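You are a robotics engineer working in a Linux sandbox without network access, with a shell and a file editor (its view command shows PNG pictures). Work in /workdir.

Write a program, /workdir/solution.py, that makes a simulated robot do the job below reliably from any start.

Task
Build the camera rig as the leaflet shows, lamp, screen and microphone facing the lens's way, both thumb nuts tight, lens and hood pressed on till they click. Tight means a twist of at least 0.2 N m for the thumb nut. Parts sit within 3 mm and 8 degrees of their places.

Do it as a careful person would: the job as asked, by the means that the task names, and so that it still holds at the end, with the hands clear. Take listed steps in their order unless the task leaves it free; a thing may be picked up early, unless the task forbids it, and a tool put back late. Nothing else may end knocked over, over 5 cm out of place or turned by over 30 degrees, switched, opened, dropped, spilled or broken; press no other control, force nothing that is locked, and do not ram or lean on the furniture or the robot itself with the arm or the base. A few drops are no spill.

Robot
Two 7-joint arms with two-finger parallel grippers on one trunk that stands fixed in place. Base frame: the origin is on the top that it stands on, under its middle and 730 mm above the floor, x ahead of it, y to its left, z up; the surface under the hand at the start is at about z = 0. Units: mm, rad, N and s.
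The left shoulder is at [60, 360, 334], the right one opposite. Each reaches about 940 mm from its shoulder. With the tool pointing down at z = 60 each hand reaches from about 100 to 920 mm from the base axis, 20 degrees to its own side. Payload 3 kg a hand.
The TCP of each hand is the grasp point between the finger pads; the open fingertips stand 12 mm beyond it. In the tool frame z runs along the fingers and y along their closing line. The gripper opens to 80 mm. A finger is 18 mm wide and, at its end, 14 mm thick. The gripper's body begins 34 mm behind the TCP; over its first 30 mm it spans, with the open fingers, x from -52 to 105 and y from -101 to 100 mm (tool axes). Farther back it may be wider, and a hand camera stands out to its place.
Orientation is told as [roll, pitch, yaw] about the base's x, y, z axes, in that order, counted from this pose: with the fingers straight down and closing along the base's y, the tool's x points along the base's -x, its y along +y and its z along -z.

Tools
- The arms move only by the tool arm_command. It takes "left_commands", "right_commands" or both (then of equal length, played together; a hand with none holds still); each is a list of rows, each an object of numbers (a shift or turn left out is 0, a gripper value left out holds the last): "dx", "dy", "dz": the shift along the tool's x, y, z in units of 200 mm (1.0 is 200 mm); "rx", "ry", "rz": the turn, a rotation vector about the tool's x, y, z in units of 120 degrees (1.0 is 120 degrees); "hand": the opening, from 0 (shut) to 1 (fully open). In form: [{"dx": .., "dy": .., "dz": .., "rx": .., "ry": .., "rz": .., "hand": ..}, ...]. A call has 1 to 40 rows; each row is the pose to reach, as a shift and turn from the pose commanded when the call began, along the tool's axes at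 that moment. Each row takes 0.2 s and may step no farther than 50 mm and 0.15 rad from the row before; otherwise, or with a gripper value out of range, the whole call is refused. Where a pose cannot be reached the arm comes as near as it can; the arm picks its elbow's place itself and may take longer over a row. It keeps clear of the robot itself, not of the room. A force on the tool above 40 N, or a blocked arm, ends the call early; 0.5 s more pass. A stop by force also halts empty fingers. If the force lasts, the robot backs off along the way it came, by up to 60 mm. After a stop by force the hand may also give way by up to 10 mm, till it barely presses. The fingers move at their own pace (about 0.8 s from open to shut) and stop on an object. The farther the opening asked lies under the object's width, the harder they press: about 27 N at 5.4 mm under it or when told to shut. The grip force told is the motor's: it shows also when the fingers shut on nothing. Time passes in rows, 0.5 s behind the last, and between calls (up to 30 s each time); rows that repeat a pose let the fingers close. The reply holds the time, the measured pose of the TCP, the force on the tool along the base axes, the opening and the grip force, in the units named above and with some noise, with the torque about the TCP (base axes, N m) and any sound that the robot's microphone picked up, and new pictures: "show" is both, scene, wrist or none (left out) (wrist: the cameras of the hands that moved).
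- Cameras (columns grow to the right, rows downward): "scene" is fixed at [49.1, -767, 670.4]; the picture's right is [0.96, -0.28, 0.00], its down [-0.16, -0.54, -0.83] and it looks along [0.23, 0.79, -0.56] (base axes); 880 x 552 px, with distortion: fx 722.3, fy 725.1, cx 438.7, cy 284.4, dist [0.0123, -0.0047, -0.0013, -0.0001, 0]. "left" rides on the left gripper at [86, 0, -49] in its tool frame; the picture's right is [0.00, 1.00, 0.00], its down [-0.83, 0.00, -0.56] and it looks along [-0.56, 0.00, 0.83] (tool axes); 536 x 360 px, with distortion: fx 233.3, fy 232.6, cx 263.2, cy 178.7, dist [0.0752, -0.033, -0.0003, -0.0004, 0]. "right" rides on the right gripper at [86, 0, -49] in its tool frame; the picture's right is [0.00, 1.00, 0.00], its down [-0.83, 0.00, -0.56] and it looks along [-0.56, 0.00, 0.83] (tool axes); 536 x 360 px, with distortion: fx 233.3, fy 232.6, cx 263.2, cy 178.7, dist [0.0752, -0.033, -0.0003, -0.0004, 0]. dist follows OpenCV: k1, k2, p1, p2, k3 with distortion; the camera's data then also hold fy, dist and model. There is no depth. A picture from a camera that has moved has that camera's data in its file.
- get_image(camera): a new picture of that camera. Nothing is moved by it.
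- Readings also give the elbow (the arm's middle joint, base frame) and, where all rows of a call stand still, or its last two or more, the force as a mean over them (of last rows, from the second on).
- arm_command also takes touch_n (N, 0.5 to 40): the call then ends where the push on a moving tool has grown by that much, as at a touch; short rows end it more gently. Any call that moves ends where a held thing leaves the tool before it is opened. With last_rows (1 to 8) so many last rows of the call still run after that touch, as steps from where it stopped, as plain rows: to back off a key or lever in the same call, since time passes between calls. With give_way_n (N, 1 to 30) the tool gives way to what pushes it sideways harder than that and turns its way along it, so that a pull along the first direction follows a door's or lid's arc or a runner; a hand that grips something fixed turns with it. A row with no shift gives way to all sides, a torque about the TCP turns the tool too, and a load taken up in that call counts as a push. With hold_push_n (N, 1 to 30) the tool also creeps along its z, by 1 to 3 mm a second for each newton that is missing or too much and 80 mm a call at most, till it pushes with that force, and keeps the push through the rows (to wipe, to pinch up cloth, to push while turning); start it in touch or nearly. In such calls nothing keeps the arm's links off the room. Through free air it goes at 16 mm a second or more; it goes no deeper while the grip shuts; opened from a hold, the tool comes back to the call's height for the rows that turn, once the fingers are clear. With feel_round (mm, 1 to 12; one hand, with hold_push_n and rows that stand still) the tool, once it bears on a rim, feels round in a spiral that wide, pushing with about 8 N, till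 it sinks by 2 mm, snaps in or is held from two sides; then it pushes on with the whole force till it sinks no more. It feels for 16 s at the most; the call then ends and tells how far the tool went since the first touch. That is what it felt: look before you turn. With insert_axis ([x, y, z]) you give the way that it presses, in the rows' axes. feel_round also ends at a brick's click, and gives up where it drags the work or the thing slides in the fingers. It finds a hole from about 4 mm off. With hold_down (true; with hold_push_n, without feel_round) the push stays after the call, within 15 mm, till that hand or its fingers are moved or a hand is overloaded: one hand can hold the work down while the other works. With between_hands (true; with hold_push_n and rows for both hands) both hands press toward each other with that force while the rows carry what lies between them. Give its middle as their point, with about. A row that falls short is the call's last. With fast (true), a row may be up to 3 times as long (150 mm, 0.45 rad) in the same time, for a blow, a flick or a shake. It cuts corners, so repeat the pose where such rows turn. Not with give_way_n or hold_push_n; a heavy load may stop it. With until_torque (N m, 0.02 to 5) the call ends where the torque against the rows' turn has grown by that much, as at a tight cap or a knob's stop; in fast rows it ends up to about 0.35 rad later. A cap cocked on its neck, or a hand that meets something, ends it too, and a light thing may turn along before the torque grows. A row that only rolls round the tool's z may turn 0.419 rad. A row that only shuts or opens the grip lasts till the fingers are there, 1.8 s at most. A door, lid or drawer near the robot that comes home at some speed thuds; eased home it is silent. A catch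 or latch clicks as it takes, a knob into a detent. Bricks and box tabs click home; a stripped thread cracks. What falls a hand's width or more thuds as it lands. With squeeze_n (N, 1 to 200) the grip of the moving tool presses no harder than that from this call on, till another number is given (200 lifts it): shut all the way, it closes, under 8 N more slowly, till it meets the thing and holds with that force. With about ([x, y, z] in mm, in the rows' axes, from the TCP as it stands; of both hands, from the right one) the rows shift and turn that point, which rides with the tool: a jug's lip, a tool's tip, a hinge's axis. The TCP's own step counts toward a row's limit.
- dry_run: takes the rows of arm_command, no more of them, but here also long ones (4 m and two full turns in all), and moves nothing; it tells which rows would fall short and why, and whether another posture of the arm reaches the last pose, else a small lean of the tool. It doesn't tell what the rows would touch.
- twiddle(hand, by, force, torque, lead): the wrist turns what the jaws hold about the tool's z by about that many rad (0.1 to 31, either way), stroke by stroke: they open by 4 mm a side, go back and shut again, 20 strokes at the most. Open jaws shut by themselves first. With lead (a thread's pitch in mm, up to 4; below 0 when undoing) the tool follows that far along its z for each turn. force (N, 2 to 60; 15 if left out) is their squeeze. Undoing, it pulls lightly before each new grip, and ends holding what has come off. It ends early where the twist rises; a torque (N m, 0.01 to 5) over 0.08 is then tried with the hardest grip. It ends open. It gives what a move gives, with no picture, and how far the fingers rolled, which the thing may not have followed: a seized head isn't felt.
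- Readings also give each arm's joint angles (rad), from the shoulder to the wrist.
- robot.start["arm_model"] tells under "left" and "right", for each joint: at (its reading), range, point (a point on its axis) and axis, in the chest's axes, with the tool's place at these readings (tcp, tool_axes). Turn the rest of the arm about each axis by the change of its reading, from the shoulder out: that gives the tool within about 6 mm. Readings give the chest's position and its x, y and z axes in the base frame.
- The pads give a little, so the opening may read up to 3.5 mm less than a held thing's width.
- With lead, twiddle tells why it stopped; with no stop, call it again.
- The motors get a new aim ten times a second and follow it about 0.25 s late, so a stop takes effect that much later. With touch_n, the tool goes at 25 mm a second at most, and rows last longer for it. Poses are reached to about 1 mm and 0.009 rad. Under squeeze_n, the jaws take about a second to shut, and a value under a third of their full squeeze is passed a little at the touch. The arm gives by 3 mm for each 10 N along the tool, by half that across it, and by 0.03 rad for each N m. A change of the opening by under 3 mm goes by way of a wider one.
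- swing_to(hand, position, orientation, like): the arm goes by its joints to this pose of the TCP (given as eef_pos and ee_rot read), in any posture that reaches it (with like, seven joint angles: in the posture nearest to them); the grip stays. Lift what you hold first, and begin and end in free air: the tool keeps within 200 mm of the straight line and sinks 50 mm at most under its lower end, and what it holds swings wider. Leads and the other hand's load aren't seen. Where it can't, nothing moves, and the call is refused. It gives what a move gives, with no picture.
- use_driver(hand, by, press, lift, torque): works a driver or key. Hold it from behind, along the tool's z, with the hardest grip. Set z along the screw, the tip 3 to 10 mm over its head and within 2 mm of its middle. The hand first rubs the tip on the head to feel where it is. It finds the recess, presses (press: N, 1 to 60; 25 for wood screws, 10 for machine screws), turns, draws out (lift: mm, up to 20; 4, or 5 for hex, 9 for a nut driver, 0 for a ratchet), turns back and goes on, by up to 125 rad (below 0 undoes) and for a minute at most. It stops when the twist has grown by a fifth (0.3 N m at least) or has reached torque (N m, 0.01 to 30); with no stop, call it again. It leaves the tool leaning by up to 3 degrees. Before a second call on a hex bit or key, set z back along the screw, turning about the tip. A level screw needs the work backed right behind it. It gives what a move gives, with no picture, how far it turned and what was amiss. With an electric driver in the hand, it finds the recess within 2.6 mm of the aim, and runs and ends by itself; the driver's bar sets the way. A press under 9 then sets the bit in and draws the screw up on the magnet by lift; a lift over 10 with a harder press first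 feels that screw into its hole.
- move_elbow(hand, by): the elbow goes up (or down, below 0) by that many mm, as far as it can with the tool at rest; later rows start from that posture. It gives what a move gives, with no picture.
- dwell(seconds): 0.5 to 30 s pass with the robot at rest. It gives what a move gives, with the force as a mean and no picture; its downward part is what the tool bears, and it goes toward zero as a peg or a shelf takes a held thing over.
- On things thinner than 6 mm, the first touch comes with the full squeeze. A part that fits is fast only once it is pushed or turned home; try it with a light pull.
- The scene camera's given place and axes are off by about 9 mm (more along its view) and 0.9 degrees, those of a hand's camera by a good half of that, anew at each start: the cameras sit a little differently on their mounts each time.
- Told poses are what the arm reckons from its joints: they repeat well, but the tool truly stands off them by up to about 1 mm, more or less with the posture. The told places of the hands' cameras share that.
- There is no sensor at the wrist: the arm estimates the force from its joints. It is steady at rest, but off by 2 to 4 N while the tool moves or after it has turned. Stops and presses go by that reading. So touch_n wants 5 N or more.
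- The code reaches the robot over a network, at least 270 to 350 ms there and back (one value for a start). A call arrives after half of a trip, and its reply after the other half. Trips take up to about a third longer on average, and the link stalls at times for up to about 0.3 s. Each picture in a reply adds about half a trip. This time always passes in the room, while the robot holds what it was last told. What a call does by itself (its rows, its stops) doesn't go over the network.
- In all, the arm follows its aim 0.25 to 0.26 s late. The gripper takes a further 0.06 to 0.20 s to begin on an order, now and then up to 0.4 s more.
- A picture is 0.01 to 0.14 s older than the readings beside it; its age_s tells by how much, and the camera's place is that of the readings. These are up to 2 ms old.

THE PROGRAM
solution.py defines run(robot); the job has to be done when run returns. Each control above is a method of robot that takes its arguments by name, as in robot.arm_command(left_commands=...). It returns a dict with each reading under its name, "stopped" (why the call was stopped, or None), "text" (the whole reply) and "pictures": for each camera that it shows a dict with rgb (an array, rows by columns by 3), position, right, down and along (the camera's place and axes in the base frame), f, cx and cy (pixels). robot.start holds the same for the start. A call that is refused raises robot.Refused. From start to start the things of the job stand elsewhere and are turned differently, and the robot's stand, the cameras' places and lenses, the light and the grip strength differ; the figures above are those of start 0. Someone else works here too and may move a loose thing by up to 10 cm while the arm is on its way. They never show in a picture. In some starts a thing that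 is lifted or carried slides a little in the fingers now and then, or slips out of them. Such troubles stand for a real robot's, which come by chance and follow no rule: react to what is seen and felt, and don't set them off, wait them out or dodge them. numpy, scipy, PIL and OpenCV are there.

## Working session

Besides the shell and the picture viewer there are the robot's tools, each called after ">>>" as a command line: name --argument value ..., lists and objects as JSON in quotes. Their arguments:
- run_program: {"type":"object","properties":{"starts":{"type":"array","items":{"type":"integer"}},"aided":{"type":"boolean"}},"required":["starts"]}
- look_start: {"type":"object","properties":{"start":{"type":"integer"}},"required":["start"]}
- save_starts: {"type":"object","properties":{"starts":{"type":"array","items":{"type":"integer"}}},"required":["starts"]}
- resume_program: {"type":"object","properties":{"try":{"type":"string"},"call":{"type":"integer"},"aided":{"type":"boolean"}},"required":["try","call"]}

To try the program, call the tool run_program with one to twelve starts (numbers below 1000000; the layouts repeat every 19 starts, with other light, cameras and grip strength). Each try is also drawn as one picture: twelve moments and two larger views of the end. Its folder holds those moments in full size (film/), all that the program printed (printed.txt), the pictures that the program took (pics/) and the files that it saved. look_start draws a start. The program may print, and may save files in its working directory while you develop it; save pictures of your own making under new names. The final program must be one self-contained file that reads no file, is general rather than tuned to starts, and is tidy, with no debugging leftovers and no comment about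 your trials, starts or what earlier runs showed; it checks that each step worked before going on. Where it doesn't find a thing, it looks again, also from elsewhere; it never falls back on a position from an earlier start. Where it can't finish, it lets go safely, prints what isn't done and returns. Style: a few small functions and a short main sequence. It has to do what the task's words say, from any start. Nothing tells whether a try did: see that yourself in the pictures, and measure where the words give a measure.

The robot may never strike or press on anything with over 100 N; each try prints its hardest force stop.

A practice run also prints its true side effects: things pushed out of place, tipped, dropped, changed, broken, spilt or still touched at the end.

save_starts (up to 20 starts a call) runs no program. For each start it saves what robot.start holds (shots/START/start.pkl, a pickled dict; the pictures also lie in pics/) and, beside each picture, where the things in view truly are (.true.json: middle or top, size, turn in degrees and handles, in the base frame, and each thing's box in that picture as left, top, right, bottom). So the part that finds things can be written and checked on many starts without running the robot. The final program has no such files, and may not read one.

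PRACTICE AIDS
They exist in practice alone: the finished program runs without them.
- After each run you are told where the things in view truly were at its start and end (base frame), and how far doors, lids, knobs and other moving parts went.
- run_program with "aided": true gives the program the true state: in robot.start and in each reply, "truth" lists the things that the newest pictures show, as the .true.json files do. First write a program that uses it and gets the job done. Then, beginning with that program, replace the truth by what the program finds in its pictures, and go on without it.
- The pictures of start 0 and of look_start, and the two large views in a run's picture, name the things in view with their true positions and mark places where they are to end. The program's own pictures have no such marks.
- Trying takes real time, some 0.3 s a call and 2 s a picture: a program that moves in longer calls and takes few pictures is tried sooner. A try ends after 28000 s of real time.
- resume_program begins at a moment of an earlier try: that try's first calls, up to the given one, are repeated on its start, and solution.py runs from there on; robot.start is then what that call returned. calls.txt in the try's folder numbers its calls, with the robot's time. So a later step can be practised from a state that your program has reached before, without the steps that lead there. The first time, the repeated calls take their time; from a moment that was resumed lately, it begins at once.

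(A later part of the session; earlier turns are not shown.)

>>> run_program --starts '[23,25,26,27,31,38,43,47]'

```text
start 23: the program ran to its end; ended at 1846 s after 812 calls; force stops 0; side effects: none; picture: runs/025_start23/film.png
truly, at the start (base frame, mm): rig baseplate middle [393.0, -33.0, 69.0], turned -92.0 degrees; release plate middle [576.0, 401.0, 11.0], turned -53.0 degrees; video camera middle [436.0, 251.0, 39.0], turned -110.0 degrees; camera battery middle [335.0, 337.0, 21.0], turned 125.0 degrees; memory card middle [551.0, 300.0, 21.0], turned -87.0 degrees; side grip middle [589.0, -259.0, 45.0], turned 47.0 degrees; side grip middle [281.0, -176.0, 45.0], turned -139.0 degrees; bridge bar middle [277.0, 264.0, 10.0], turned -170.0 degrees; video lamp middle [374.0, -252.0, 26.0], turned -150.0 degrees; amber filter middle [464.0, -279.0, 34.0], turned -100.0 degrees; shock mount middle [502.0, -98.0, 17.0], turned 175.0 degrees; microphone middle [194.0, -167.0, 18.0], turned 148.0 degrees; windscreen middle [368.0, -184.0, 20.0], turned -10.0 degrees; monitor middle [256.0, 38.0, 31.0], turned 179.0 degrees; power bank middle [120.0, -194.0, 20.0], turned -80.0 degrees; thumb nut middle [139.0, 22.0, 7.0], turned -91.0 degrees
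truly, at the end (base frame, mm): rig baseplate middle [406.0, -67.0, 69.0], turned -95.0 degrees; release plate middle [381.0, -65.0, 25.0], turned -95.0 degrees; video camera middle [378.0, -65.0, 65.0], turned -94.0 degrees; camera battery middle [385.0, -26.0, 81.0], turned 86.0 degrees; memory card middle [379.0, -105.0, 87.0], turned -94.0 degrees; side grip middle [387.0, 11.0, 59.0], turned 57.0 degrees; side grip middle [375.0, -140.0, 59.0], turned -128.0 degrees; bridge bar middle [382.0, -65.0, 115.0], turned -95.0 degrees; video lamp middle [381.0, -41.0, 139.0], turned -95.0 degrees; amber filter middle [371.0, -40.0, 150.0], turned -95.0 degrees; shock mount middle [379.0, -99.0, 130.0], turned -95.0 degrees; microphone middle [376.0, -99.0, 152.0], turned -95.0 degrees; windscreen middle [347.0, -96.0, 160.0], turned 85.0 degrees; monitor middle [439.0, -125.0, 156.0], turned 85.0 degrees; power bank middle [446.0, -25.0, 34.0], turned -95.0 degrees; thumb nut middle [375.0, -141.0, 120.0], turned -95.0 degrees
the shock mount is not where it was; trying again
the shock mount is not where it was; trying again
the shock mount is not where it was; trying again
the shock mount is not where it was; trying again
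the shock mount is not where it was; trying again
the shock mount is not where it was; trying again
the shock mount is not where it was; trying again
the shock mount is not where it was; trying again
the shock mount is not where it was; trying again

start 25: the program ran to its end; ended at 1482 s after 654 calls; force stops 0; side effects: none; picture: runs/025_start25/film.png
truly, at the start (base frame, mm): rig baseplate middle [410.0, 50.0, 69.0], turned -90.0 degrees; release plate middle [177.0, 8.0, 11.0], turned -72.0 degrees; video camera middle [469.0, 264.0, 39.0], turned -105.0 degrees; camera battery middle [398.0, 385.0, 21.0], turned 42.0 degrees; memory card middle [495.0, 374.0, 21.0], turned -100.0 degrees; side grip middle [423.0, -97.0, 45.0], turned -154.0 degrees; side grip middle [566.0, -238.0, 45.0], turned -39.0 degrees; bridge bar middle [260.0, 50.0, 10.0], turned -90.0 degrees; video lamp middle [304.0, -96.0, 26.0], turned -65.0 degrees; amber filter middle [459.0, -170.0, 34.0], turned -91.0 degrees; shock mount middle [362.0, 214.0, 17.0], turned -14.0 degrees; microphone middle [370.0, -187.0, 18.0], turned 19.0 degrees; windscreen middle [314.0, 61.0, 20.0], turned 6.0 degrees; monitor middle [176.0, 189.0, 31.0], turned 141.0 degrees; power bank middle [226.0, -230.0, 20.0], turned -148.0 degrees; thumb nut middle [209.0, -143.0, 7.0], turned -121.0 degrees
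truly, at the end (base frame, mm): rig baseplate middle [410.0, 50.0, 69.0], turned -90.0 degrees; release plate middle [385.0, 51.0, 25.0], turned 90.0 degrees; video camera middle [382.0, 51.0, 65.0], turned -90.0 degrees; camera battery middle [385.0, 91.0, 81.0], turned -90.0 degrees; memory card middle [385.0, 11.0, 87.0], turned 90.0 degrees; side grip middle [385.0, 127.0, 59.0], turned -124.0 degrees; side grip middle [384.0, -25.0, 59.0], turned 21.0 degrees; bridge bar middle [385.0, 51.0, 115.0], turned -90.0 degrees; video lamp middle [382.0, 75.0, 139.0], turned -92.0 degrees; amber filter middle [373.0, 75.0, 150.0], turned -92.0 degrees; shock mount middle [385.0, 17.0, 130.0], turned -90.0 degrees; microphone middle [382.0, 17.0, 152.0], turned -89.0 degrees; windscreen middle [354.0, 16.0, 160.0], turned -89.0 degrees; monitor middle [447.0, -5.0, 156.0], turned 90.0 degrees; power bank middle [446.0, 95.0, 34.0], turned -90.0 degrees; thumb nut middle [384.0, -26.0, 120.0], turned -106.0 degrees

start 26: the program ran to its end; ended at 1429 s after 617 calls; force stops 0; side effects: none; picture: runs/025_start26/film.png
truly, at the start (base frame, mm): rig baseplate middle [409.0, -62.0, 69.0], turned -18.0 degrees; release plate middle [191.0, 43.0, 11.0], turned 87.0 degrees; video camera middle [476.0, 151.0, 39.0], turned -106.0 degrees; camera battery middle [573.0, 305.0, 21.0], turned -70.0 degrees; memory card middle [357.0, 310.0, 21.0], turned -116.0 degrees; side grip middle [473.0, -190.0, 45.0], turned -75.0 degrees; side grip middle [325.0, -339.0, 45.0], turned 86.0 degrees; bridge bar middle [260.0, -50.0, 10.0], turned -90.0 degrees; video lamp middle [416.0, -222.0, 26.0], turned 106.0 degrees; amber filter middle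 [477.0, -373.0, 34.0], turned -101.0 degrees; shock mount middle [488.0, -306.0, 17.0], turned 144.0 degrees; microphone middle [330.0, -226.0, 18.0], turned 139.0 degrees; windscreen middle [257.0, -245.0, 20.0], turned 171.0 degrees; monitor middle [188.0, 240.0, 31.0], turned -143.0 degrees; power bank middle [404.0, -363.0, 20.0], turned -63.0 degrees; thumb nut middle [209.0, -343.0, 7.0], turned -57.0 degrees
truly, at the end (base frame, mm): rig baseplate middle [408.0, -62.0, 69.0], turned -19.0 degrees; release plate middle [400.0, -85.0, 25.0], turned 161.0 degrees; video camera middle [399.0, -88.0, 65.0], turned -19.0 degrees; camera battery middle [363.0, -72.0, 81.0], turned 161.0 degrees; side grip middle [328.0, -61.0, 59.0], turned -49.0 degrees; side grip middle [472.0, -110.0, 59.0], turned 81.0 degrees; bridge bar middle [400.0, -85.0, 115.0], turned -19.0 degrees; video lamp middle [377.0, -81.0, 139.0], turned -19.0 degrees; amber filter middle [477.0, -373.0, 34.0], turned -101.0 degrees; shock mount middle [433.0, -97.0, 130.0], turned 161.0 degrees; microphone middle [440.0, 4.0, 20.0], turned 74.0 degrees; windscreen middle [257.0, -245.0, 20.0], turned 171.0 degrees; monitor middle [188.0, 240.0, 31.0], turned -143.0 degrees; power bank middle [377.0, -13.0, 34.0], turned 161.0 degrees; thumb nut middle [472.0, -110.0, 120.0], turned -69.0 degrees; thumb nut middle [328.0, -61.0, 120.0], turned 162.0 degrees
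the lamp is not where it was; trying again
the lamp is not where it was; trying again
the microphone is not where it was; trying again
Stopped, because the microphone is nowhere to be seen. Not fitted: microphone, filter, windscreen, monitor.

start 27: the program ran to its end; ended at 1445 s after 654 calls; force stops 0; side effects: none; picture: runs/025_start27/film.png
truly, at the start (base frame, mm): rig baseplate middle [381.0, 7.0, 69.0], turned -82.0 degrees; release plate middle [296.0, 178.0, 11.0], turned -43.0 degrees; video camera middle [430.0, 219.0, 39.0], turned -97.0 degrees; camera battery middle [191.0, 133.0, 21.0], turned 18.0 degrees; memory card middle [442.0, 331.0, 21.0], turned -60.0 degrees; side grip middle [347.0, -144.0, 45.0], turned -47.0 degrees; side grip middle [294.0, -265.0, 45.0], turned 71.0 degrees; bridge bar middle [153.0, -100.0, 10.0], turned -20.0 degrees; video lamp middle [200.0, 57.0, 26.0], turned -71.0 degrees; amber filter middle [497.0, -284.0, 34.0], turned -91.0 degrees; shock mount middle [147.0, 33.0, 17.0], turned -80.0 degrees; microphone middle [334.0, -323.0, 18.0], turned -95.0 degrees; windscreen middle [424.0, -251.0, 20.0], turned -52.0 degrees; monitor middle [180.0, 234.0, 31.0], turned -28.0 degrees; power bank middle [563.0, -310.0, 20.0], turned -141.0 degrees; thumb nut middle [192.0, -187.0, 7.0], turned 22.0 degrees
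truly, at the end (base frame, mm): rig baseplate middle [381.0, 7.0, 69.0], turned -82.0 degrees; release plate middle [356.0, 4.0, 25.0], turned 98.0 degrees; video camera middle [353.0, 3.0, 65.0], turned -82.0 degrees; camera battery middle [351.0, 43.0, 81.0], turned 98.0 degrees; memory card middle [362.0, -36.0, 87.0], turned 98.0 degrees; side grip middle [346.0, 78.0, 59.0], turned 6.0 degrees; side grip middle [366.0, -72.0, 59.0], turned 18.0 degrees; bridge bar middle [356.0, 4.0, 115.0], turned -82.0 degrees; video lamp middle [349.0, 27.0, 139.0], turned -83.0 degrees; amber filter middle [339.0, 26.0, 150.0], turned 97.0 degrees; shock mount middle [360.0, -30.0, 130.0], turned -82.0 degrees; microphone middle [358.0, -31.0, 152.0], turned -82.0 degrees; windscreen middle [329.0, -35.0, 160.0], turned 98.0 degrees; monitor middle [425.0, -43.0, 156.0], turned 98.0 degrees; power bank middle [410.0, 56.0, 34.0], turned 98.0 degrees; thumb nut middle [346.0, 79.0, 120.0], turned 54.0 degrees
the bridge bar is not where it was; trying again

start 31: the program ran to its end; ended at 1347 s after 604 calls; force stops 0; side effects: none; picture: runs/025_start31/film.png
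truly, at the start (base frame, mm): rig baseplate middle [416.0, 58.0, 69.0], turned -103.0 degrees; release plate middle [272.0, -4.0, 11.0], turned 48.0 degrees; video camera middle [431.0, 255.0, 39.0], turned -62.0 degrees; camera battery middle [194.0, 21.0, 21.0], turned -100.0 degrees; memory card middle [452.0, 366.0, 21.0], turned -84.0 degrees; side grip middle [190.0, -239.0, 45.0], turned 176.0 degrees; side grip middle [257.0, 118.0, 45.0], turned -158.0 degrees; bridge bar middle [182.0, 168.0, 10.0], turned -95.0 degrees; video lamp middle [235.0, -132.0, 26.0], turned 71.0 degrees; amber filter middle [432.0, -265.0, 34.0], turned -92.0 degrees; shock mount middle [493.0, -273.0, 17.0], turned -154.0 degrees; microphone middle [436.0, -122.0, 18.0], turned 92.0 degrees; windscreen middle [693.0, -257.0, 20.0], turned 6.0 degrees; monitor middle [235.0, 320.0, 31.0], turned -112.0 degrees; power bank middle [139.0, -88.0, 20.0], turned 179.0 degrees; thumb nut middle [310.0, -86.0, 7.0], turned -165.0 degrees
truly, at the end (base frame, mm): rig baseplate middle [415.0, 58.0, 69.0], turned -102.0 degrees; video camera middle [388.0, 64.0, 65.0], turned -103.0 degrees; side grip middle [374.0, -11.0, 59.0], turned 59.0 degrees; side grip middle [408.0, 138.0, 59.0], turned 130.0 degrees; bridge bar middle [391.0, 64.0, 115.0], turned -102.0 degrees; video lamp middle [393.0, 88.0, 139.0], turned -101.0 degrees; amber filter middle [384.0, 89.0, 150.0], turned -101.0 degrees; shock mount middle [384.0, 30.0, 130.0], turned -102.0 degrees; microphone middle [381.0, 31.0, 152.0], turned -101.0 degrees; windscreen middle [693.0, -257.0, 20.0], turned 6.0 degrees; monitor middle [235.0, 320.0, 31.0], turned -112.0 degrees; power bank middle [460.0, 95.0, 34.0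], turned -103.0 degrees; thumb nut middle [407.0, 138.0, 121.0], turned 91.0 degrees; thumb nut middle [374.0, -11.0, 120.0], turned 14.0 degrees; camera lens middle [343.0, 74.0, 59.0], turned -103.0 degrees; lens hood middle [314.0, 81.0, 59.0], turned -103.0 degrees
the bridge bar has slid in the fingers; trying again
Stopped, because no hand gets at the windscreen. Not fitted: windscreen, monitor.

start 38: the program ran to its end; ended at 1748 s after 794 calls; force stops 1, the hardest at 40 N; side effects: none; picture: runs/025_start38/film.png
truly, at the start (base frame, mm): rig baseplate middle [448.0, 56.0, 69.0], turned 86.0 degrees; release plate middle [157.0, 180.0, 11.0], turned 171.0 degrees; video camera middle [472.0, 238.0, 39.0], turned -103.0 degrees; camera battery middle [527.0, 438.0, 21.0], turned -23.0 degrees; memory card middle [523.0, 380.0, 21.0], turned -58.0 degrees; side grip middle [311.0, -106.0, 45.0], turned -49.0 degrees; side grip middle [402.0, -82.0, 45.0], turned 153.0 degrees; bridge bar middle [193.0, 39.0, 10.0], turned 59.0 degrees; video lamp middle [334.0, 52.0, 26.0], turned 96.0 degrees; amber filter middle [535.0, -247.0, 34.0], turned -119.0 degrees; shock mount middle [287.0, 25.0, 17.0], turned -148.0 degrees; microphone middle [333.0, -289.0, 18.0], turned 35.0 degrees; windscreen middle [168.0, -227.0, 20.0], turned -26.0 degrees; monitor middle [333.0, 233.0, 31.0], turned -75.0 degrees; thumb nut middle [531.0, -321.0, 7.0], turned -154.0 degrees; thumb nut middle [399.0, -243.0, 7.0], turned -179.0 degrees
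truly, at the end (base frame, mm): rig baseplate middle [328.0, 52.0, 69.0], turned 130.0 degrees; release plate middle [347.0, 68.0, 25.0], turned 130.0 degrees; video camera middle [350.0, 70.0, 65.0], turned 130.0 degrees; camera battery middle [373.0, 37.0, 81.0], turned -50.0 degrees; memory card middle [321.0, 98.0, 87.0], turned -50.0 degrees; side grip middle [298.0, 126.0, 59.0], turned -10.0 degrees; side grip middle [396.0, 10.0, 59.0], turned -153.0 degrees; bridge bar middle [347.0, 68.0, 115.0], turned 130.0 degrees; video lamp middle [365.0, 52.0, 139.0], turned 130.0 degrees; amber filter middle [373.0, 58.0, 150.0], turned -50.0 degrees; shock mount middle [325.0, 94.0, 130.0], turned -49.0 degrees; microphone middle [328.0, 96.0, 152.0], turned 131.0 degrees; windscreen middle [349.0, 115.0, 160.0], turned 131.0 degrees; monitor middle [264.0, 69.0, 156.0], turned -50.0 degrees; power bank middle [330.0, -5.0, 34.0], turned -50.0 degrees; thumb nut middle [298.0, 126.0, 121.0], turned 103.0 degrees
the right arm does not get through; trying again
the release plate is not where it was; trying again
the right arm does not get through; trying again

start 43: the program ran to its end; ended at 1589 s after 694 calls; force stops 3, the hardest at 56 N; side effects: none; picture: runs/025_start43/film.png
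truly, at the start (base frame, mm): rig baseplate middle [435.0, -4.0, 69.0], turned 89.0 degrees; release plate middle [326.0, 165.0, 11.0], turned -91.0 degrees; video camera middle [424.0, 184.0, 39.0], turned -108.0 degrees; camera battery middle [215.0, 76.0, 21.0], turned 168.0 degrees; memory card middle [440.0, 339.0, 21.0], turned -60.0 degrees; side grip middle [394.0, -341.0, 45.0], turned -122.0 degrees; side grip middle [525.0, -370.0, 45.0], turned -93.0 degrees; bridge bar middle [195.0, -34.0, 10.0], turned 26.0 degrees; video lamp middle [193.0, -246.0, 26.0], turned 137.0 degrees; amber filter middle [481.0, -305.0, 34.0], turned -76.0 degrees; shock mount middle [286.0, -165.0, 17.0], turned -116.0 degrees; microphone middle [368.0, -202.0, 18.0], turned 121.0 degrees; windscreen middle [457.0, -228.0, 20.0], turned 70.0 degrees; monitor middle [243.0, 251.0, 31.0], turned 77.0 degrees; power bank middle [192.0, -139.0, 20.0], turned -173.0 degrees; thumb nut middle [275.0, 65.0, 7.0], turned -57.0 degrees
truly, at the end (base frame, mm): rig baseplate middle [287.0, 97.0, 69.0], turned 106.0 degrees; release plate middle [311.0, 103.0, 25.0], turned 106.0 degrees; video camera middle [314.0, 104.0, 65.0], turned 106.0 degrees; camera battery middle [321.0, 65.0, 81.0], turned -74.0 degrees; memory card middle [300.0, 141.0, 87.0], turned -74.0 degrees; side grip middle [290.0, 177.0, 59.0], turned -48.0 degrees; side grip middle [332.0, 31.0, 59.0], turned -61.0 degrees; bridge bar middle [311.0, 103.0, 115.0], turned 106.0 degrees; video lamp middle [321.0, 81.0, 139.0], turned 106.0 degrees; amber filter middle [330.0, 84.0, 150.0], turned -74.0 degrees; shock mount middle [301.0, 136.0, 130.0], turned 107.0 degrees; microphone middle [304.0, 137.0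, 152.0], turned 107.0 degrees; windscreen middle [331.0, 146.0, 160.0], turned 107.0 degrees; monitor middle [235.0, 139.0, 156.0], turned -74.0 degrees; power bank middle [265.0, 44.0, 34.0], turned -74.0 degrees; thumb nut middle [332.0, 31.0, 121.0], turned -88.0 degrees
the power bank has slid in the fingers; trying again
the right arm does not get through; trying again
the thumb nut is not where it was; trying again
the right arm does not get through; trying again
the right arm does not get through; trying again
the right arm does not get through; trying again
the shock mount is not where it was; trying again

start 47: the program ran to its end; ended at 508 s after 245 calls; force stops 0; side effects: none; picture: runs/025_start47/film.png
truly, at the start (base frame, mm): rig baseplate middle [399.0, -77.0, 69.0], turned -180.0 degrees; release plate middle [340.0, 294.0, 11.0], turned 120.0 degrees; video camera middle [461.0, 130.0, 39.0], turned -98.0 degrees; camera battery middle [673.0, 190.0, 21.0], turned -89.0 degrees; side grip middle [387.0, -370.0, 45.0], turned -106.0 degrees; side grip middle [381.0, -279.0, 45.0], turned 115.0 degrees; bridge bar middle [259.0, -60.0, 10.0], turned 89.0 degrees; video lamp middle [119.0, -116.0, 26.0], turned -129.0 degrees; amber filter middle [579.0, -329.0, 34.0], turned -116.0 degrees; shock mount middle [364.0, 151.0, 17.0], turned -104.0 degrees; microphone middle [201.0, -232.0, 18.0], turned 130.0 degrees; windscreen middle [334.0, -212.0, 20.0], turned 77.0 degrees; monitor middle [154.0, 22.0, 31.0], turned -13.0 degrees; power bank middle [251.0, -395.0, 20.0], turned 12.0 degrees; thumb nut middle [398.0, -203.0, 7.0], turned 36.0 degrees; thumb nut middle [475.0, -193.0, 7.0], turned 108.0 degrees
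truly, at the end (base frame, mm): rig baseplate middle [399.0, -77.0, 69.0], turned -180.0 degrees; release plate middle [399.0, -52.0, 25.0], turned 0.0 degrees; video camera middle [461.0, 130.0, 39.0], turned -98.0 degrees; camera battery middle [673.0, 190.0, 21.0], turned -89.0 degrees; memory card middle [465.0, 252.0, 21.0], turned -62.0 degrees; side grip middle [387.0, -370.0, 45.0], turned -106.0 degrees; side grip middle [381.0, -279.0, 45.0], turned 115.0 degrees; bridge bar middle [259.0, -60.0, 10.0], turned 89.0 degrees; video lamp middle [119.0, -116.0, 26.0], turned -129.0 degrees; amber filter middle [579.0, -329.0, 34.0], turned -116.0 degrees; shock mount middle [364.0, 151.0, 17.0], turned -104.0 degrees; microphone middle [201.0, -232.0, 18.0], turned 130.0 degrees; windscreen middle [334.0, -212.0, 20.0], turned 77.0 degrees; monitor middle [154.0, 22.0, 31.0], turned -13.0 degrees; power bank middle [336.0, 323.0, 16.0], turned -61.0 degrees; thumb nut middle [398.0, -203.0, 7.0], turned 36.0 degrees
the right arm does not get through; trying again
the power bank is not where it was; trying again
the power bank is not where it was; trying again
the power bank has moved; trying again
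the power bank is not where it was; trying again
the power bank is not where it was; trying again
the left hand cannot get to its place; trying again
the left hand cannot get to its place; trying again
the power bank is not where it was; trying again
the power bank is not where it was; trying again
Stopped, because the power bank is not where it was. Not fitted: power bank, camera, memory card, battery, side grip, side grip, bridge bar, thumb nut, thumb nut, lens, hood, shock mount, lamp, microphone, filter, windscreen, monitor.
the power bank is not where it was; trying again
```

```bash
cd /workdir; cat /tmp/s15.txt; cat dev/cl.sh; for s in 38 43 47; do echo "== $s"; grep -n -B3 '!!!!! the right arm does not' runs/025_start$s/calls.log | cut -c1-260; done
```

```text
15 [290. 175.] 142 704s [camera:lw53t24 ->[359. 641.]] [monitor:lw20t60 ASKEW ->[180. 641.]] [monitor:lw20t36 ->[180. 641.]] [camera:lw53t12 ->[359. 641.]] [camera:lw53t12 ->[359. 641.]] [camera:lw53t12 ->[359. 641.]] [camera:lw53t12 ->[359. 641.]] [release plate:lw32t24 ->[399. 501.]] [camera:lw53t12 ->[339. 641.]] [release plate:lw32t24 ->[399. 541.]] [release plate:lw32t24 ->[399. 521.]] [camera:lw53t24 ->[319. 641.]] [release plate:lw32t24 ->[200. -59.]] [release plate:lw32t24 ->[399. 481.]] [lens:rw48t-12 ->[200. -59.]] [lamp:lw22t36 ->[419. 601.]] [TOW rw18t-12 130mm -> [290. 175.] 142] [thumb nut:rw27t-24 ASKEW ->[598. 601.]] [thumb nut:lw27t-0 ->[598. 601.]] (640s) release:lw32t48/2.1 memory :lw2t36/1.7 [bridge bar:lw36t48 ->[359. 401.]] [thumb nut:lw27t-0 ->[399. -19.]] nut spin room 2
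#!/bin/bash
grep -E "^ +#|passed its limit|left the tool|REFUSED|thud|blocked|short" "$1/calls.log" | grep -vE "${3:-NOTHING}" | sed -E "s/arm_command //; s/'(left|right)_commands'/rows/; s/ M\[[^]]*\]//; s/\(the readings are from after the stop\)//; s/; the commanded pose [^{]*//; s/the force on the tool changed by as much as was asked/TOUCH/; s/stopped in //; s/\((left|right) hand\)//; s/ +/ /g; s/\[ /[/g; s/'//g; s/^ # //; s/-0\. /0 /g; s/\. / /g; s/-0\.\]/0]/g; s/\.\]/]/g; s/ +/ /g" | cut -c1-${2:-200}
== 38
61-57 t119 arm_command {'right_commands': 3} -> [155.2 169.2  39.7] F[-1.8  0.3 -1.9] M[-0.2  -0.17  0.12] o69.6 g38.4  
62-58 t121 swing_to {'hand': 'right', 'position': [154.57, 168.95, 109.37]} -> [155.  169.7 109.1] F[-2.3  0.7 -1.1] M[-0.3  -0.19  0.01] o69.6 g38.4  
63-59 t124 swing_to {'hand': 'right', 'position': [299.25, 173.48, 137.13]} -> [295.6 174.2 136. ] F[-1.2  1.3  0.2] M[-0.09 -0.13  0.34] o0.0 g29.4 stopped (right hand): the held thing left the tool; the commanded pose is now the measured one {'heard': 'thud'
64:      # !!!!! the right arm does not get through
--
667-      # ===== pick shock mount left w24 tilt -0 cost 1.0
668-512 t1172 arm_command {'left_commands': 1} -> [330.4 430.4 479.6] F[ 0.6  0.5 -0.5] M[-0.05 -0.12 -0.02] o38.5 g0.2  
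669-513 t1174 swing_to {'hand': 'right', 'position': [510.56, -206.08, 265.42]} -> [532.7 -10.3 171.3] F[-2.6  1.8 -1.3] M[-0.29 -0.32  0.02] o34.6 g0.1 stopped (right hand): the force on the tool passed its limit at 40 N (the readings are from after the stop)
670:      # !!!!! the right arm does not get through
== 43
370-252 t510 arm_command {'right_commands': 3} -> [275.2  65.5  40.1] F[ 2.1 -0.9 -1.3] M[0.13 0.17 0.08] o25.6 g35.3  
371-253 t512 swing_to {'hand': 'right', 'position': [275.03, 66.48, 110.8]} -> [275.2  66.1 111.2] F[ 1.4 -0.5 -1.4] M[ 0.13  0.18 -0.02] o0.0 g22.9  
372-254 t513 swing_to {'hand': 'right', 'position': [458.46, -79.85, 161.65]} -> [275.3  66.1 110.9] F[ 1.5 -1.3  0.8] M[0.19 0.23 0.02] o0.0 g23.2 stopped (right hand): the held thing left the tool; the commanded pose is now the measured one {'stopped (right 
373:      # !!!!! the right arm does not get through
--
510-      # ===== pick thumb nut left w27 tilt -0 cost 0.7
511-377 t808 arm_command {'left_commands': 1} -> [330.7 430.  480.5] F[ 2.8  2.9 -6.8] M[-0.03  0.    0.06] o41.0 g0.0  
512-378 t809 swing_to {'hand': 'right', 'position': [412.23, -151.71, 93.36]} -> [457.6 -87.5 126.6] F[-2.6  0.2  2.9] M[-0.15 -0.12 -0.06] o33.6 g0.2 stopped (right hand): the force on the tool passed its limit at 46 N (the readings are from after the stop); 
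513:      # !!!!! the right arm does not get through
514-      # ===== pick thumb nut left w27 tilt -0 cost 0.7
515-379 t812 arm_command {'left_commands': 1} -> [330.6 430.  480.5] F[ 2.8  2.8 -6.7] M[ 0.1  -0.14  0.14] o41.0 g0.1  {'stops so far': '1, the hardest at 46 N'}
516-380 t813 swing_to {'hand': 'right', 'position': [414.93, -151.93, 102.43]} -> [457.8 -89.2 127.2] F[-1.3  1.9  1.2] M[-0.16  0.   -0.04] o36.5 g0.0 stopped (right hand): the force on the tool passed its limit at 45 N (the readings are from after the stop);
517:      # !!!!! the right arm does not get through
518-      # ===== pick thumb nut left w27 tilt -0 cost 0.7
519-381 t816 arm_command {'left_commands': 1} -> [330.7 430.  480.5] F[ 2.6  2.4 -6.3] M[ 0.01 -0.07  0.08] o41.0 g0.1  {'stops so far': '2, the hardest at 46 N'}
520-382 t818 swing_to {'hand': 'right', 'position': [330.0, -430.0, 480.0]} -> [456.8 -93.7 128.1] F[-0.5  1.1  4.4] M[-0.32 -0.12 -0.02] o37.8 g0.2 stopped (right hand): the force on the tool passed its limit at 56 N (the readings are from after the stop); th
521:      # !!!!! the right arm does not get through
== 47
129-105 t220 arm_command {'right_commands': 3} -> [339.6 318.9  56.3] F[ 0.1 -1.9 -1.6] M[ 0.01  0.02 -0.1 ] o31.9 g35.6  
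130-106 t222 swing_to {'hand': 'right', 'position': [445.93, 134.78, 207.87]} -> [446.  134.4 207.4] F[-1.4 -2.7 -0.9] M[ 0.25 -0.14 -0.12] o31.9 g36.0  
131-107 t224 swing_to {'hand': 'right', 'position': [442.63, -112.15, 235.08]} -> [ 442.5 -112.5  235.9] F[ 0.9 -1.9  1. ] M[ 0.03  0.22 -0.1 ] o0.0 g27.2 stopped (right hand): the held thing left the tool; the commanded pose is now the measured one {'heard': 
132:      # !!!!! the right arm does not get through
```

View /workdir/runs/025_start25/film.png

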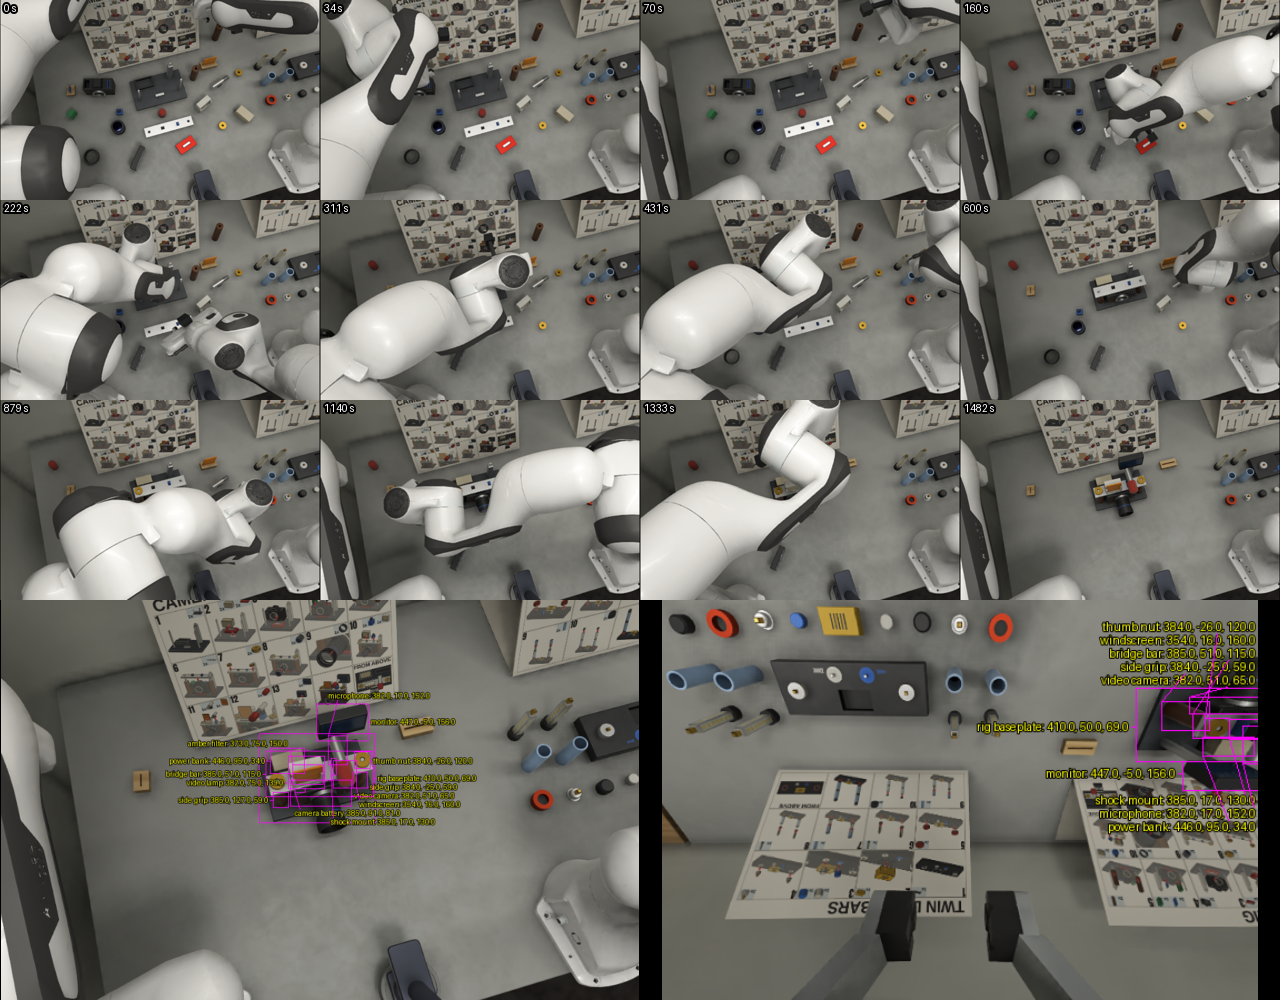

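```bash
cd /workdir; sed -n 488,535p runs/025_start43/calls.log | sed -E "s/arm_command //; s/'(left|right)_commands'/rows/; s/ M\[[^]]*\]//; s/ +/ /g" | cut -c1-210; echo; sed -n 652,672p runs/025_start38/calls.log | sed -E "s/arm_command //; s/'(left|right)_commands'/rows/; s/ M\[[^]]*\]//; s/ +/ /g" | cut -c1-210
```

```text
358 t782 {rows: 1} -> [457.8 -81.2 129.5] F[ 0. -0.1 -0.2] o38.4 g0.2 
359 t784 {rows: 1} -> [457.8 -81.2 129.4] F[-0.9 -0.6 -0.2] o25.6 g34.7 
360 t785 {rows: 12, 'until_torque': 0.25} -> [457.8 -81.2 129.4] F[ 0.7 -0.5 0.3] o25.6 g34.9 
361 t786 {rows: 1} -> [457.8 -81.2 129.4] F[ 0.2 -1.4 1.1] o39.4 g0.0 
362 t787 {rows: 4} -> [457.8 -81.2 129.4] F[ 0.3 -1.4 1.3] o39.4 g0.1 
363 t788 {rows: 1} -> [457.8 -81.2 129.4] F[ 0.5 -1.2 1.3] o39.4 g0.0 
364 t790 {rows: 1} -> [457.8 -81.2 129.3] F[-0.3 -1.5 1.9] o25.6 g35.2 
365 t791 {rows: 12, 'until_torque': 0.25} -> [457.8 -81.2 129.3] F[-0.4 0.2 1. ] o25.6 g34.9 
366 t792 {rows: 1} -> [457.8 -81.2 129.3] F[-0.6 0.4 -0.3] o38.4 g0.1 
367 t793 {rows: 4} -> [457.8 -81.2 129.3] F[-0.4 0.4 -0.4] o38.4 g0.1 
368 t794 {rows: 1} -> [457.8 -81.2 129.3] F[-0.5 0.5 -0.4] o38.4 g0.1 
369 t796 {rows: 1} -> [457.8 -81.2 129.2] F[-0.5 -0.2 0. ] o25.6 g35.2 
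370 t797 {rows: 12, 'until_torque': 0.25} -> [457.8 -81.2 129.2] F[-0.3 0.1 -0.2] o25.6 g35.1 
371 t798 {rows: 1} -> [457.7 -81.2 129.2] F[ 0.3 0.3 -0.8] o39.4 g0.0 
372 t799 {rows: 1} -> [457.7 -81.2 129.1] F[ 1.4 0.3 -0.7] o25.6 g35.4 
373 t800 {rows: 7, 'touch_n': 12} -> [457.7 -81.2 129.1] F[0.2 0. 0.3] o25.6 g35.5 
374 t802 {rows: 1} -> [457.7 -81.2 129.1] F[-0.2 0.5 0.5] o33.6 g0.0 
375 t803 {rows: 4} -> [457.7 -81.2 129.1] F[-0.3 0.6 0.5] o33.6 g0.2 
376 get_image {'camera': 'right'}
 # rig [0.35 0. 0.76 0.78 0. 0. 0.57 0.57 0. 0.3 ] base [-1.1 0.1 0.5 0. 0. -0.1] mount [-0. -0.5 0.8 0.1 0.1 0.1]
 # seated thumb nut 0.59 0.51 0.12 [ 0. -0.1 0.3 -0.2 -0.1 -0. ]
 # rig [0.39 0. 0.76 0.78 0. 0. 0.57 0.57 0. 0.34] base [-0.1 0.1 0.5 0.1 0. 0.1] mount [-0. -0.5 0.7 0.1 0.1 0.1]
 # ===== pick thumb nut left w27 tilt -0 cost 0.7
377 t808 {rows: 1} -> [330.7 430. 480.5] F[ 2.8 2.9 -6.8] o41.0 g0.0 
378 t809 swing_to {'hand': 'right', 'position': [412.23, -151.71, 93.36]} -> [457.6 -87.5 126.6] F[-2.6 0.2 2.9] o33.6 g0.2 stopped (right hand): the force on the tool passed its limit at 46 N (the readings are
 # !!!!! the right arm does not get through
 # ===== pick thumb nut left w27 tilt -0 cost 0.7
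379 t812 {rows: 1} -> [330.6 430. 480.5] F[ 2.8 2.8 -6.7] o41.0 g0.1 {'stops so far': '1, the hardest at 46 N'}
380 t813 swing_to {'hand': 'right', 'position': [414.93, -151.93, 102.43]} -> [457.8 -89.2 127.2] F[-1.3 1.9 1.2] o36.5 g0.0 stopped (right hand): the force on the tool passed its limit at 45 N (the readings ar
 # !!!!! the right arm does not get through
 # ===== pick thumb nut left w27 tilt -0 cost 0.7
381 t816 {rows: 1} -> [330.7 430. 480.5] F[ 2.6 2.4 -6.3] o41.0 g0.1 {'stops so far': '2, the hardest at 46 N'}
382 t818 swing_to {'hand': 'right', 'position': [330.0, -430.0, 480.0]} -> [456.8 -93.7 128.1] F[-0.5 1.1 4.4] o37.8 g0.2 stopped (right hand): the force on the tool passed its limit at 56 N (the readings are f
 # !!!!! the right arm does not get through
 # ===== pick thumb nut left w27 tilt -0 cost 0.7
383 t822 {rows: 1} -> [330.6 430. 480.6] F[ 2.1 2.2 -5.9] o41.0 g0.0 {'stops so far': '3, the hardest at 56 N'}
384 t826 swing_to {'hand': 'right', 'position': [330.0, -430.0, 480.0]} -> [ 329.9 -430.2 480. ] F[ 1.3 3.6 -0.4] o34.9 g0.1 {'stops so far': '3, the hardest at 56 N'}
385 t829 swing_to {'hand': 'left', 'position': [319.66, 5.66, 174.5]} -> [320.2 5.2 174.2] F[ 5.8 2.9 -8.9] o41.0 g0.0 {'stops so far': '3, the hardest at 56 N'}
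386 t830 swing_to {'hand': 'left', 'position': [319.66, 5.66, 104.5]} -> [319.7 5.7 104.3] F[ 3.8 2.9 -8.9] o41.0 g0.0 {'stops so far': '3, the hardest at 56 N'}
387 t832 {rows: 2} -> [320.3 5.3 72.3] F[ 5.3 3.8 -6.4] o41.0 g0.1 {'stops so far': '3, the hardest at 56 N'}
388 get_image {'camera': 'left'}
 # close-up thumb nut [0.74, 0.64, 0.64] [0.63 0.29 0. ]
389 t836 {rows: 12, 'touch_n': 9} -> [320.7 6.1 16.6] F[ 0.4 -1.4 -0.5] o41.0 g0.1 {'stops so far': '3, the hardest at 56 N'}
390 t837 {rows: 1} -> [320.6 6.1 16.6] F[ 0.5 -1.3 -0.4] o25.6 g35.2 {'stops so far': '3, the hardest at 56 N'}
 # opening 25.60 27
391 t839 {rows: 6} -> [320.2 6.3 104.7] F[-0.7 -0.3 -2.5] o25.6 g35.3 {'stops so far': '3, the hardest at 56 N'}
392 t841 swing_to {'hand': 'left', 'position': [320.24, 6.58, 174.25]} -> [320.3 6.3 174.6] F[ 0. -0.8 -1.3] o25.6 g34.8 {'stops so far': '3, the hardest at 56 N'}
393 t843 swing_to {'hand': 'left', 'position': [461.06, 70.48, 231.95]} -> [461.9 71.5 231.8] F[-0.1 -1.2 0.4] o25.6 g34.7 {'stops so far': '3, the hardest at 56 N'}

502 t1148 {rows: 1} -> [477.9 130.8 129.6] F[0.4 0.9 0.1] o39.5 g0.1 
503 t1150 {rows: 1} -> [477.8 130.8 129.6] F[2.1 1.7 0.6] o25.4 g37.5 
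504 t1151 {rows: 12, 'until_torque': 0.25} -> [477.9 130.8 129.6] F[-2.5 -0.1 1.1] o25.4 g38.4 
505 t1152 {rows: 1} -> [477.8 130.8 129.6] F[ 0. -0.2 -0.4] o38.5 g0.1 
506 t1153 {rows: 1} -> [477.9 130.8 129.6] F[-1.1 -0.5 -0.2] o25.4 g37.5 
507 t1155 {rows: 7, 'touch_n': 12} -> [476.4 131.5 129.8] F[-0.5 -0.3 0.1] o25.4 g37.9 stopped in row 3 (right hand): the force on the tool changed by as much as was asked; the commanded pose now lies on the ro
508 t1156 {rows: 26, 'touch_n': 12} -> [476.4 131.4 129.8] F[-5.9 1.8 0.1] o25.4 g37.7 
509 t1158 {rows: 1} -> [476.5 131.4 129.8] F[-1.8 1.6 -0.3] o34.6 g0.1 
510 t1160 {rows: 4} -> [477.4 132.7 186.3] F[-0.9 0.9 -0.1] o34.6 g0.1 
511 get_image {'camera': 'right'}
 # rig [0.64 0. 0.85 0.45 0. 0.78 0.76 0.81 0.69 0. 0. ] base [ 0.2 1.2 0.1 0. -0. 0.8] mount [ 0. -0.1 0.1 0. 0. 0. ]
 # seated thumb nut 0.90 0.82 0.73 [ 0.2 -0.1 0.3 0. 0.1 -0. ]
 # rig [0.64 0. 0.85 0.45 0. 0.78 0.76 0.81 0.69 0. 0. ] base [ 0. 0. 0.1 0. -0. 0. ] mount [ 0. -0.1 0.1 0. 0. 0. ]
 # ##### tow route ['shock mount', 'lamp']
 # ##### set aside shock mount 0
 # ===== pick shock mount left w24 tilt -0 cost 1.0
512 t1172 {rows: 1} -> [330.4 430.4 479.6] F[ 0.6 0.5 -0.5] o38.5 g0.2 
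513 t1174 swing_to {'hand': 'right', 'position': [510.56, -206.08, 265.42]} -> [532.7 -10.3 171.3] F[-2.6 1.8 -1.3] o34.6 g0.1 stopped (right hand): the force on the tool passed its limit at 40 N (the readings 
 # !!!!! the right arm does not get through
 # ##### tow route ['shock mount', 'lamp']
 # ##### set aside shock mount 0
```

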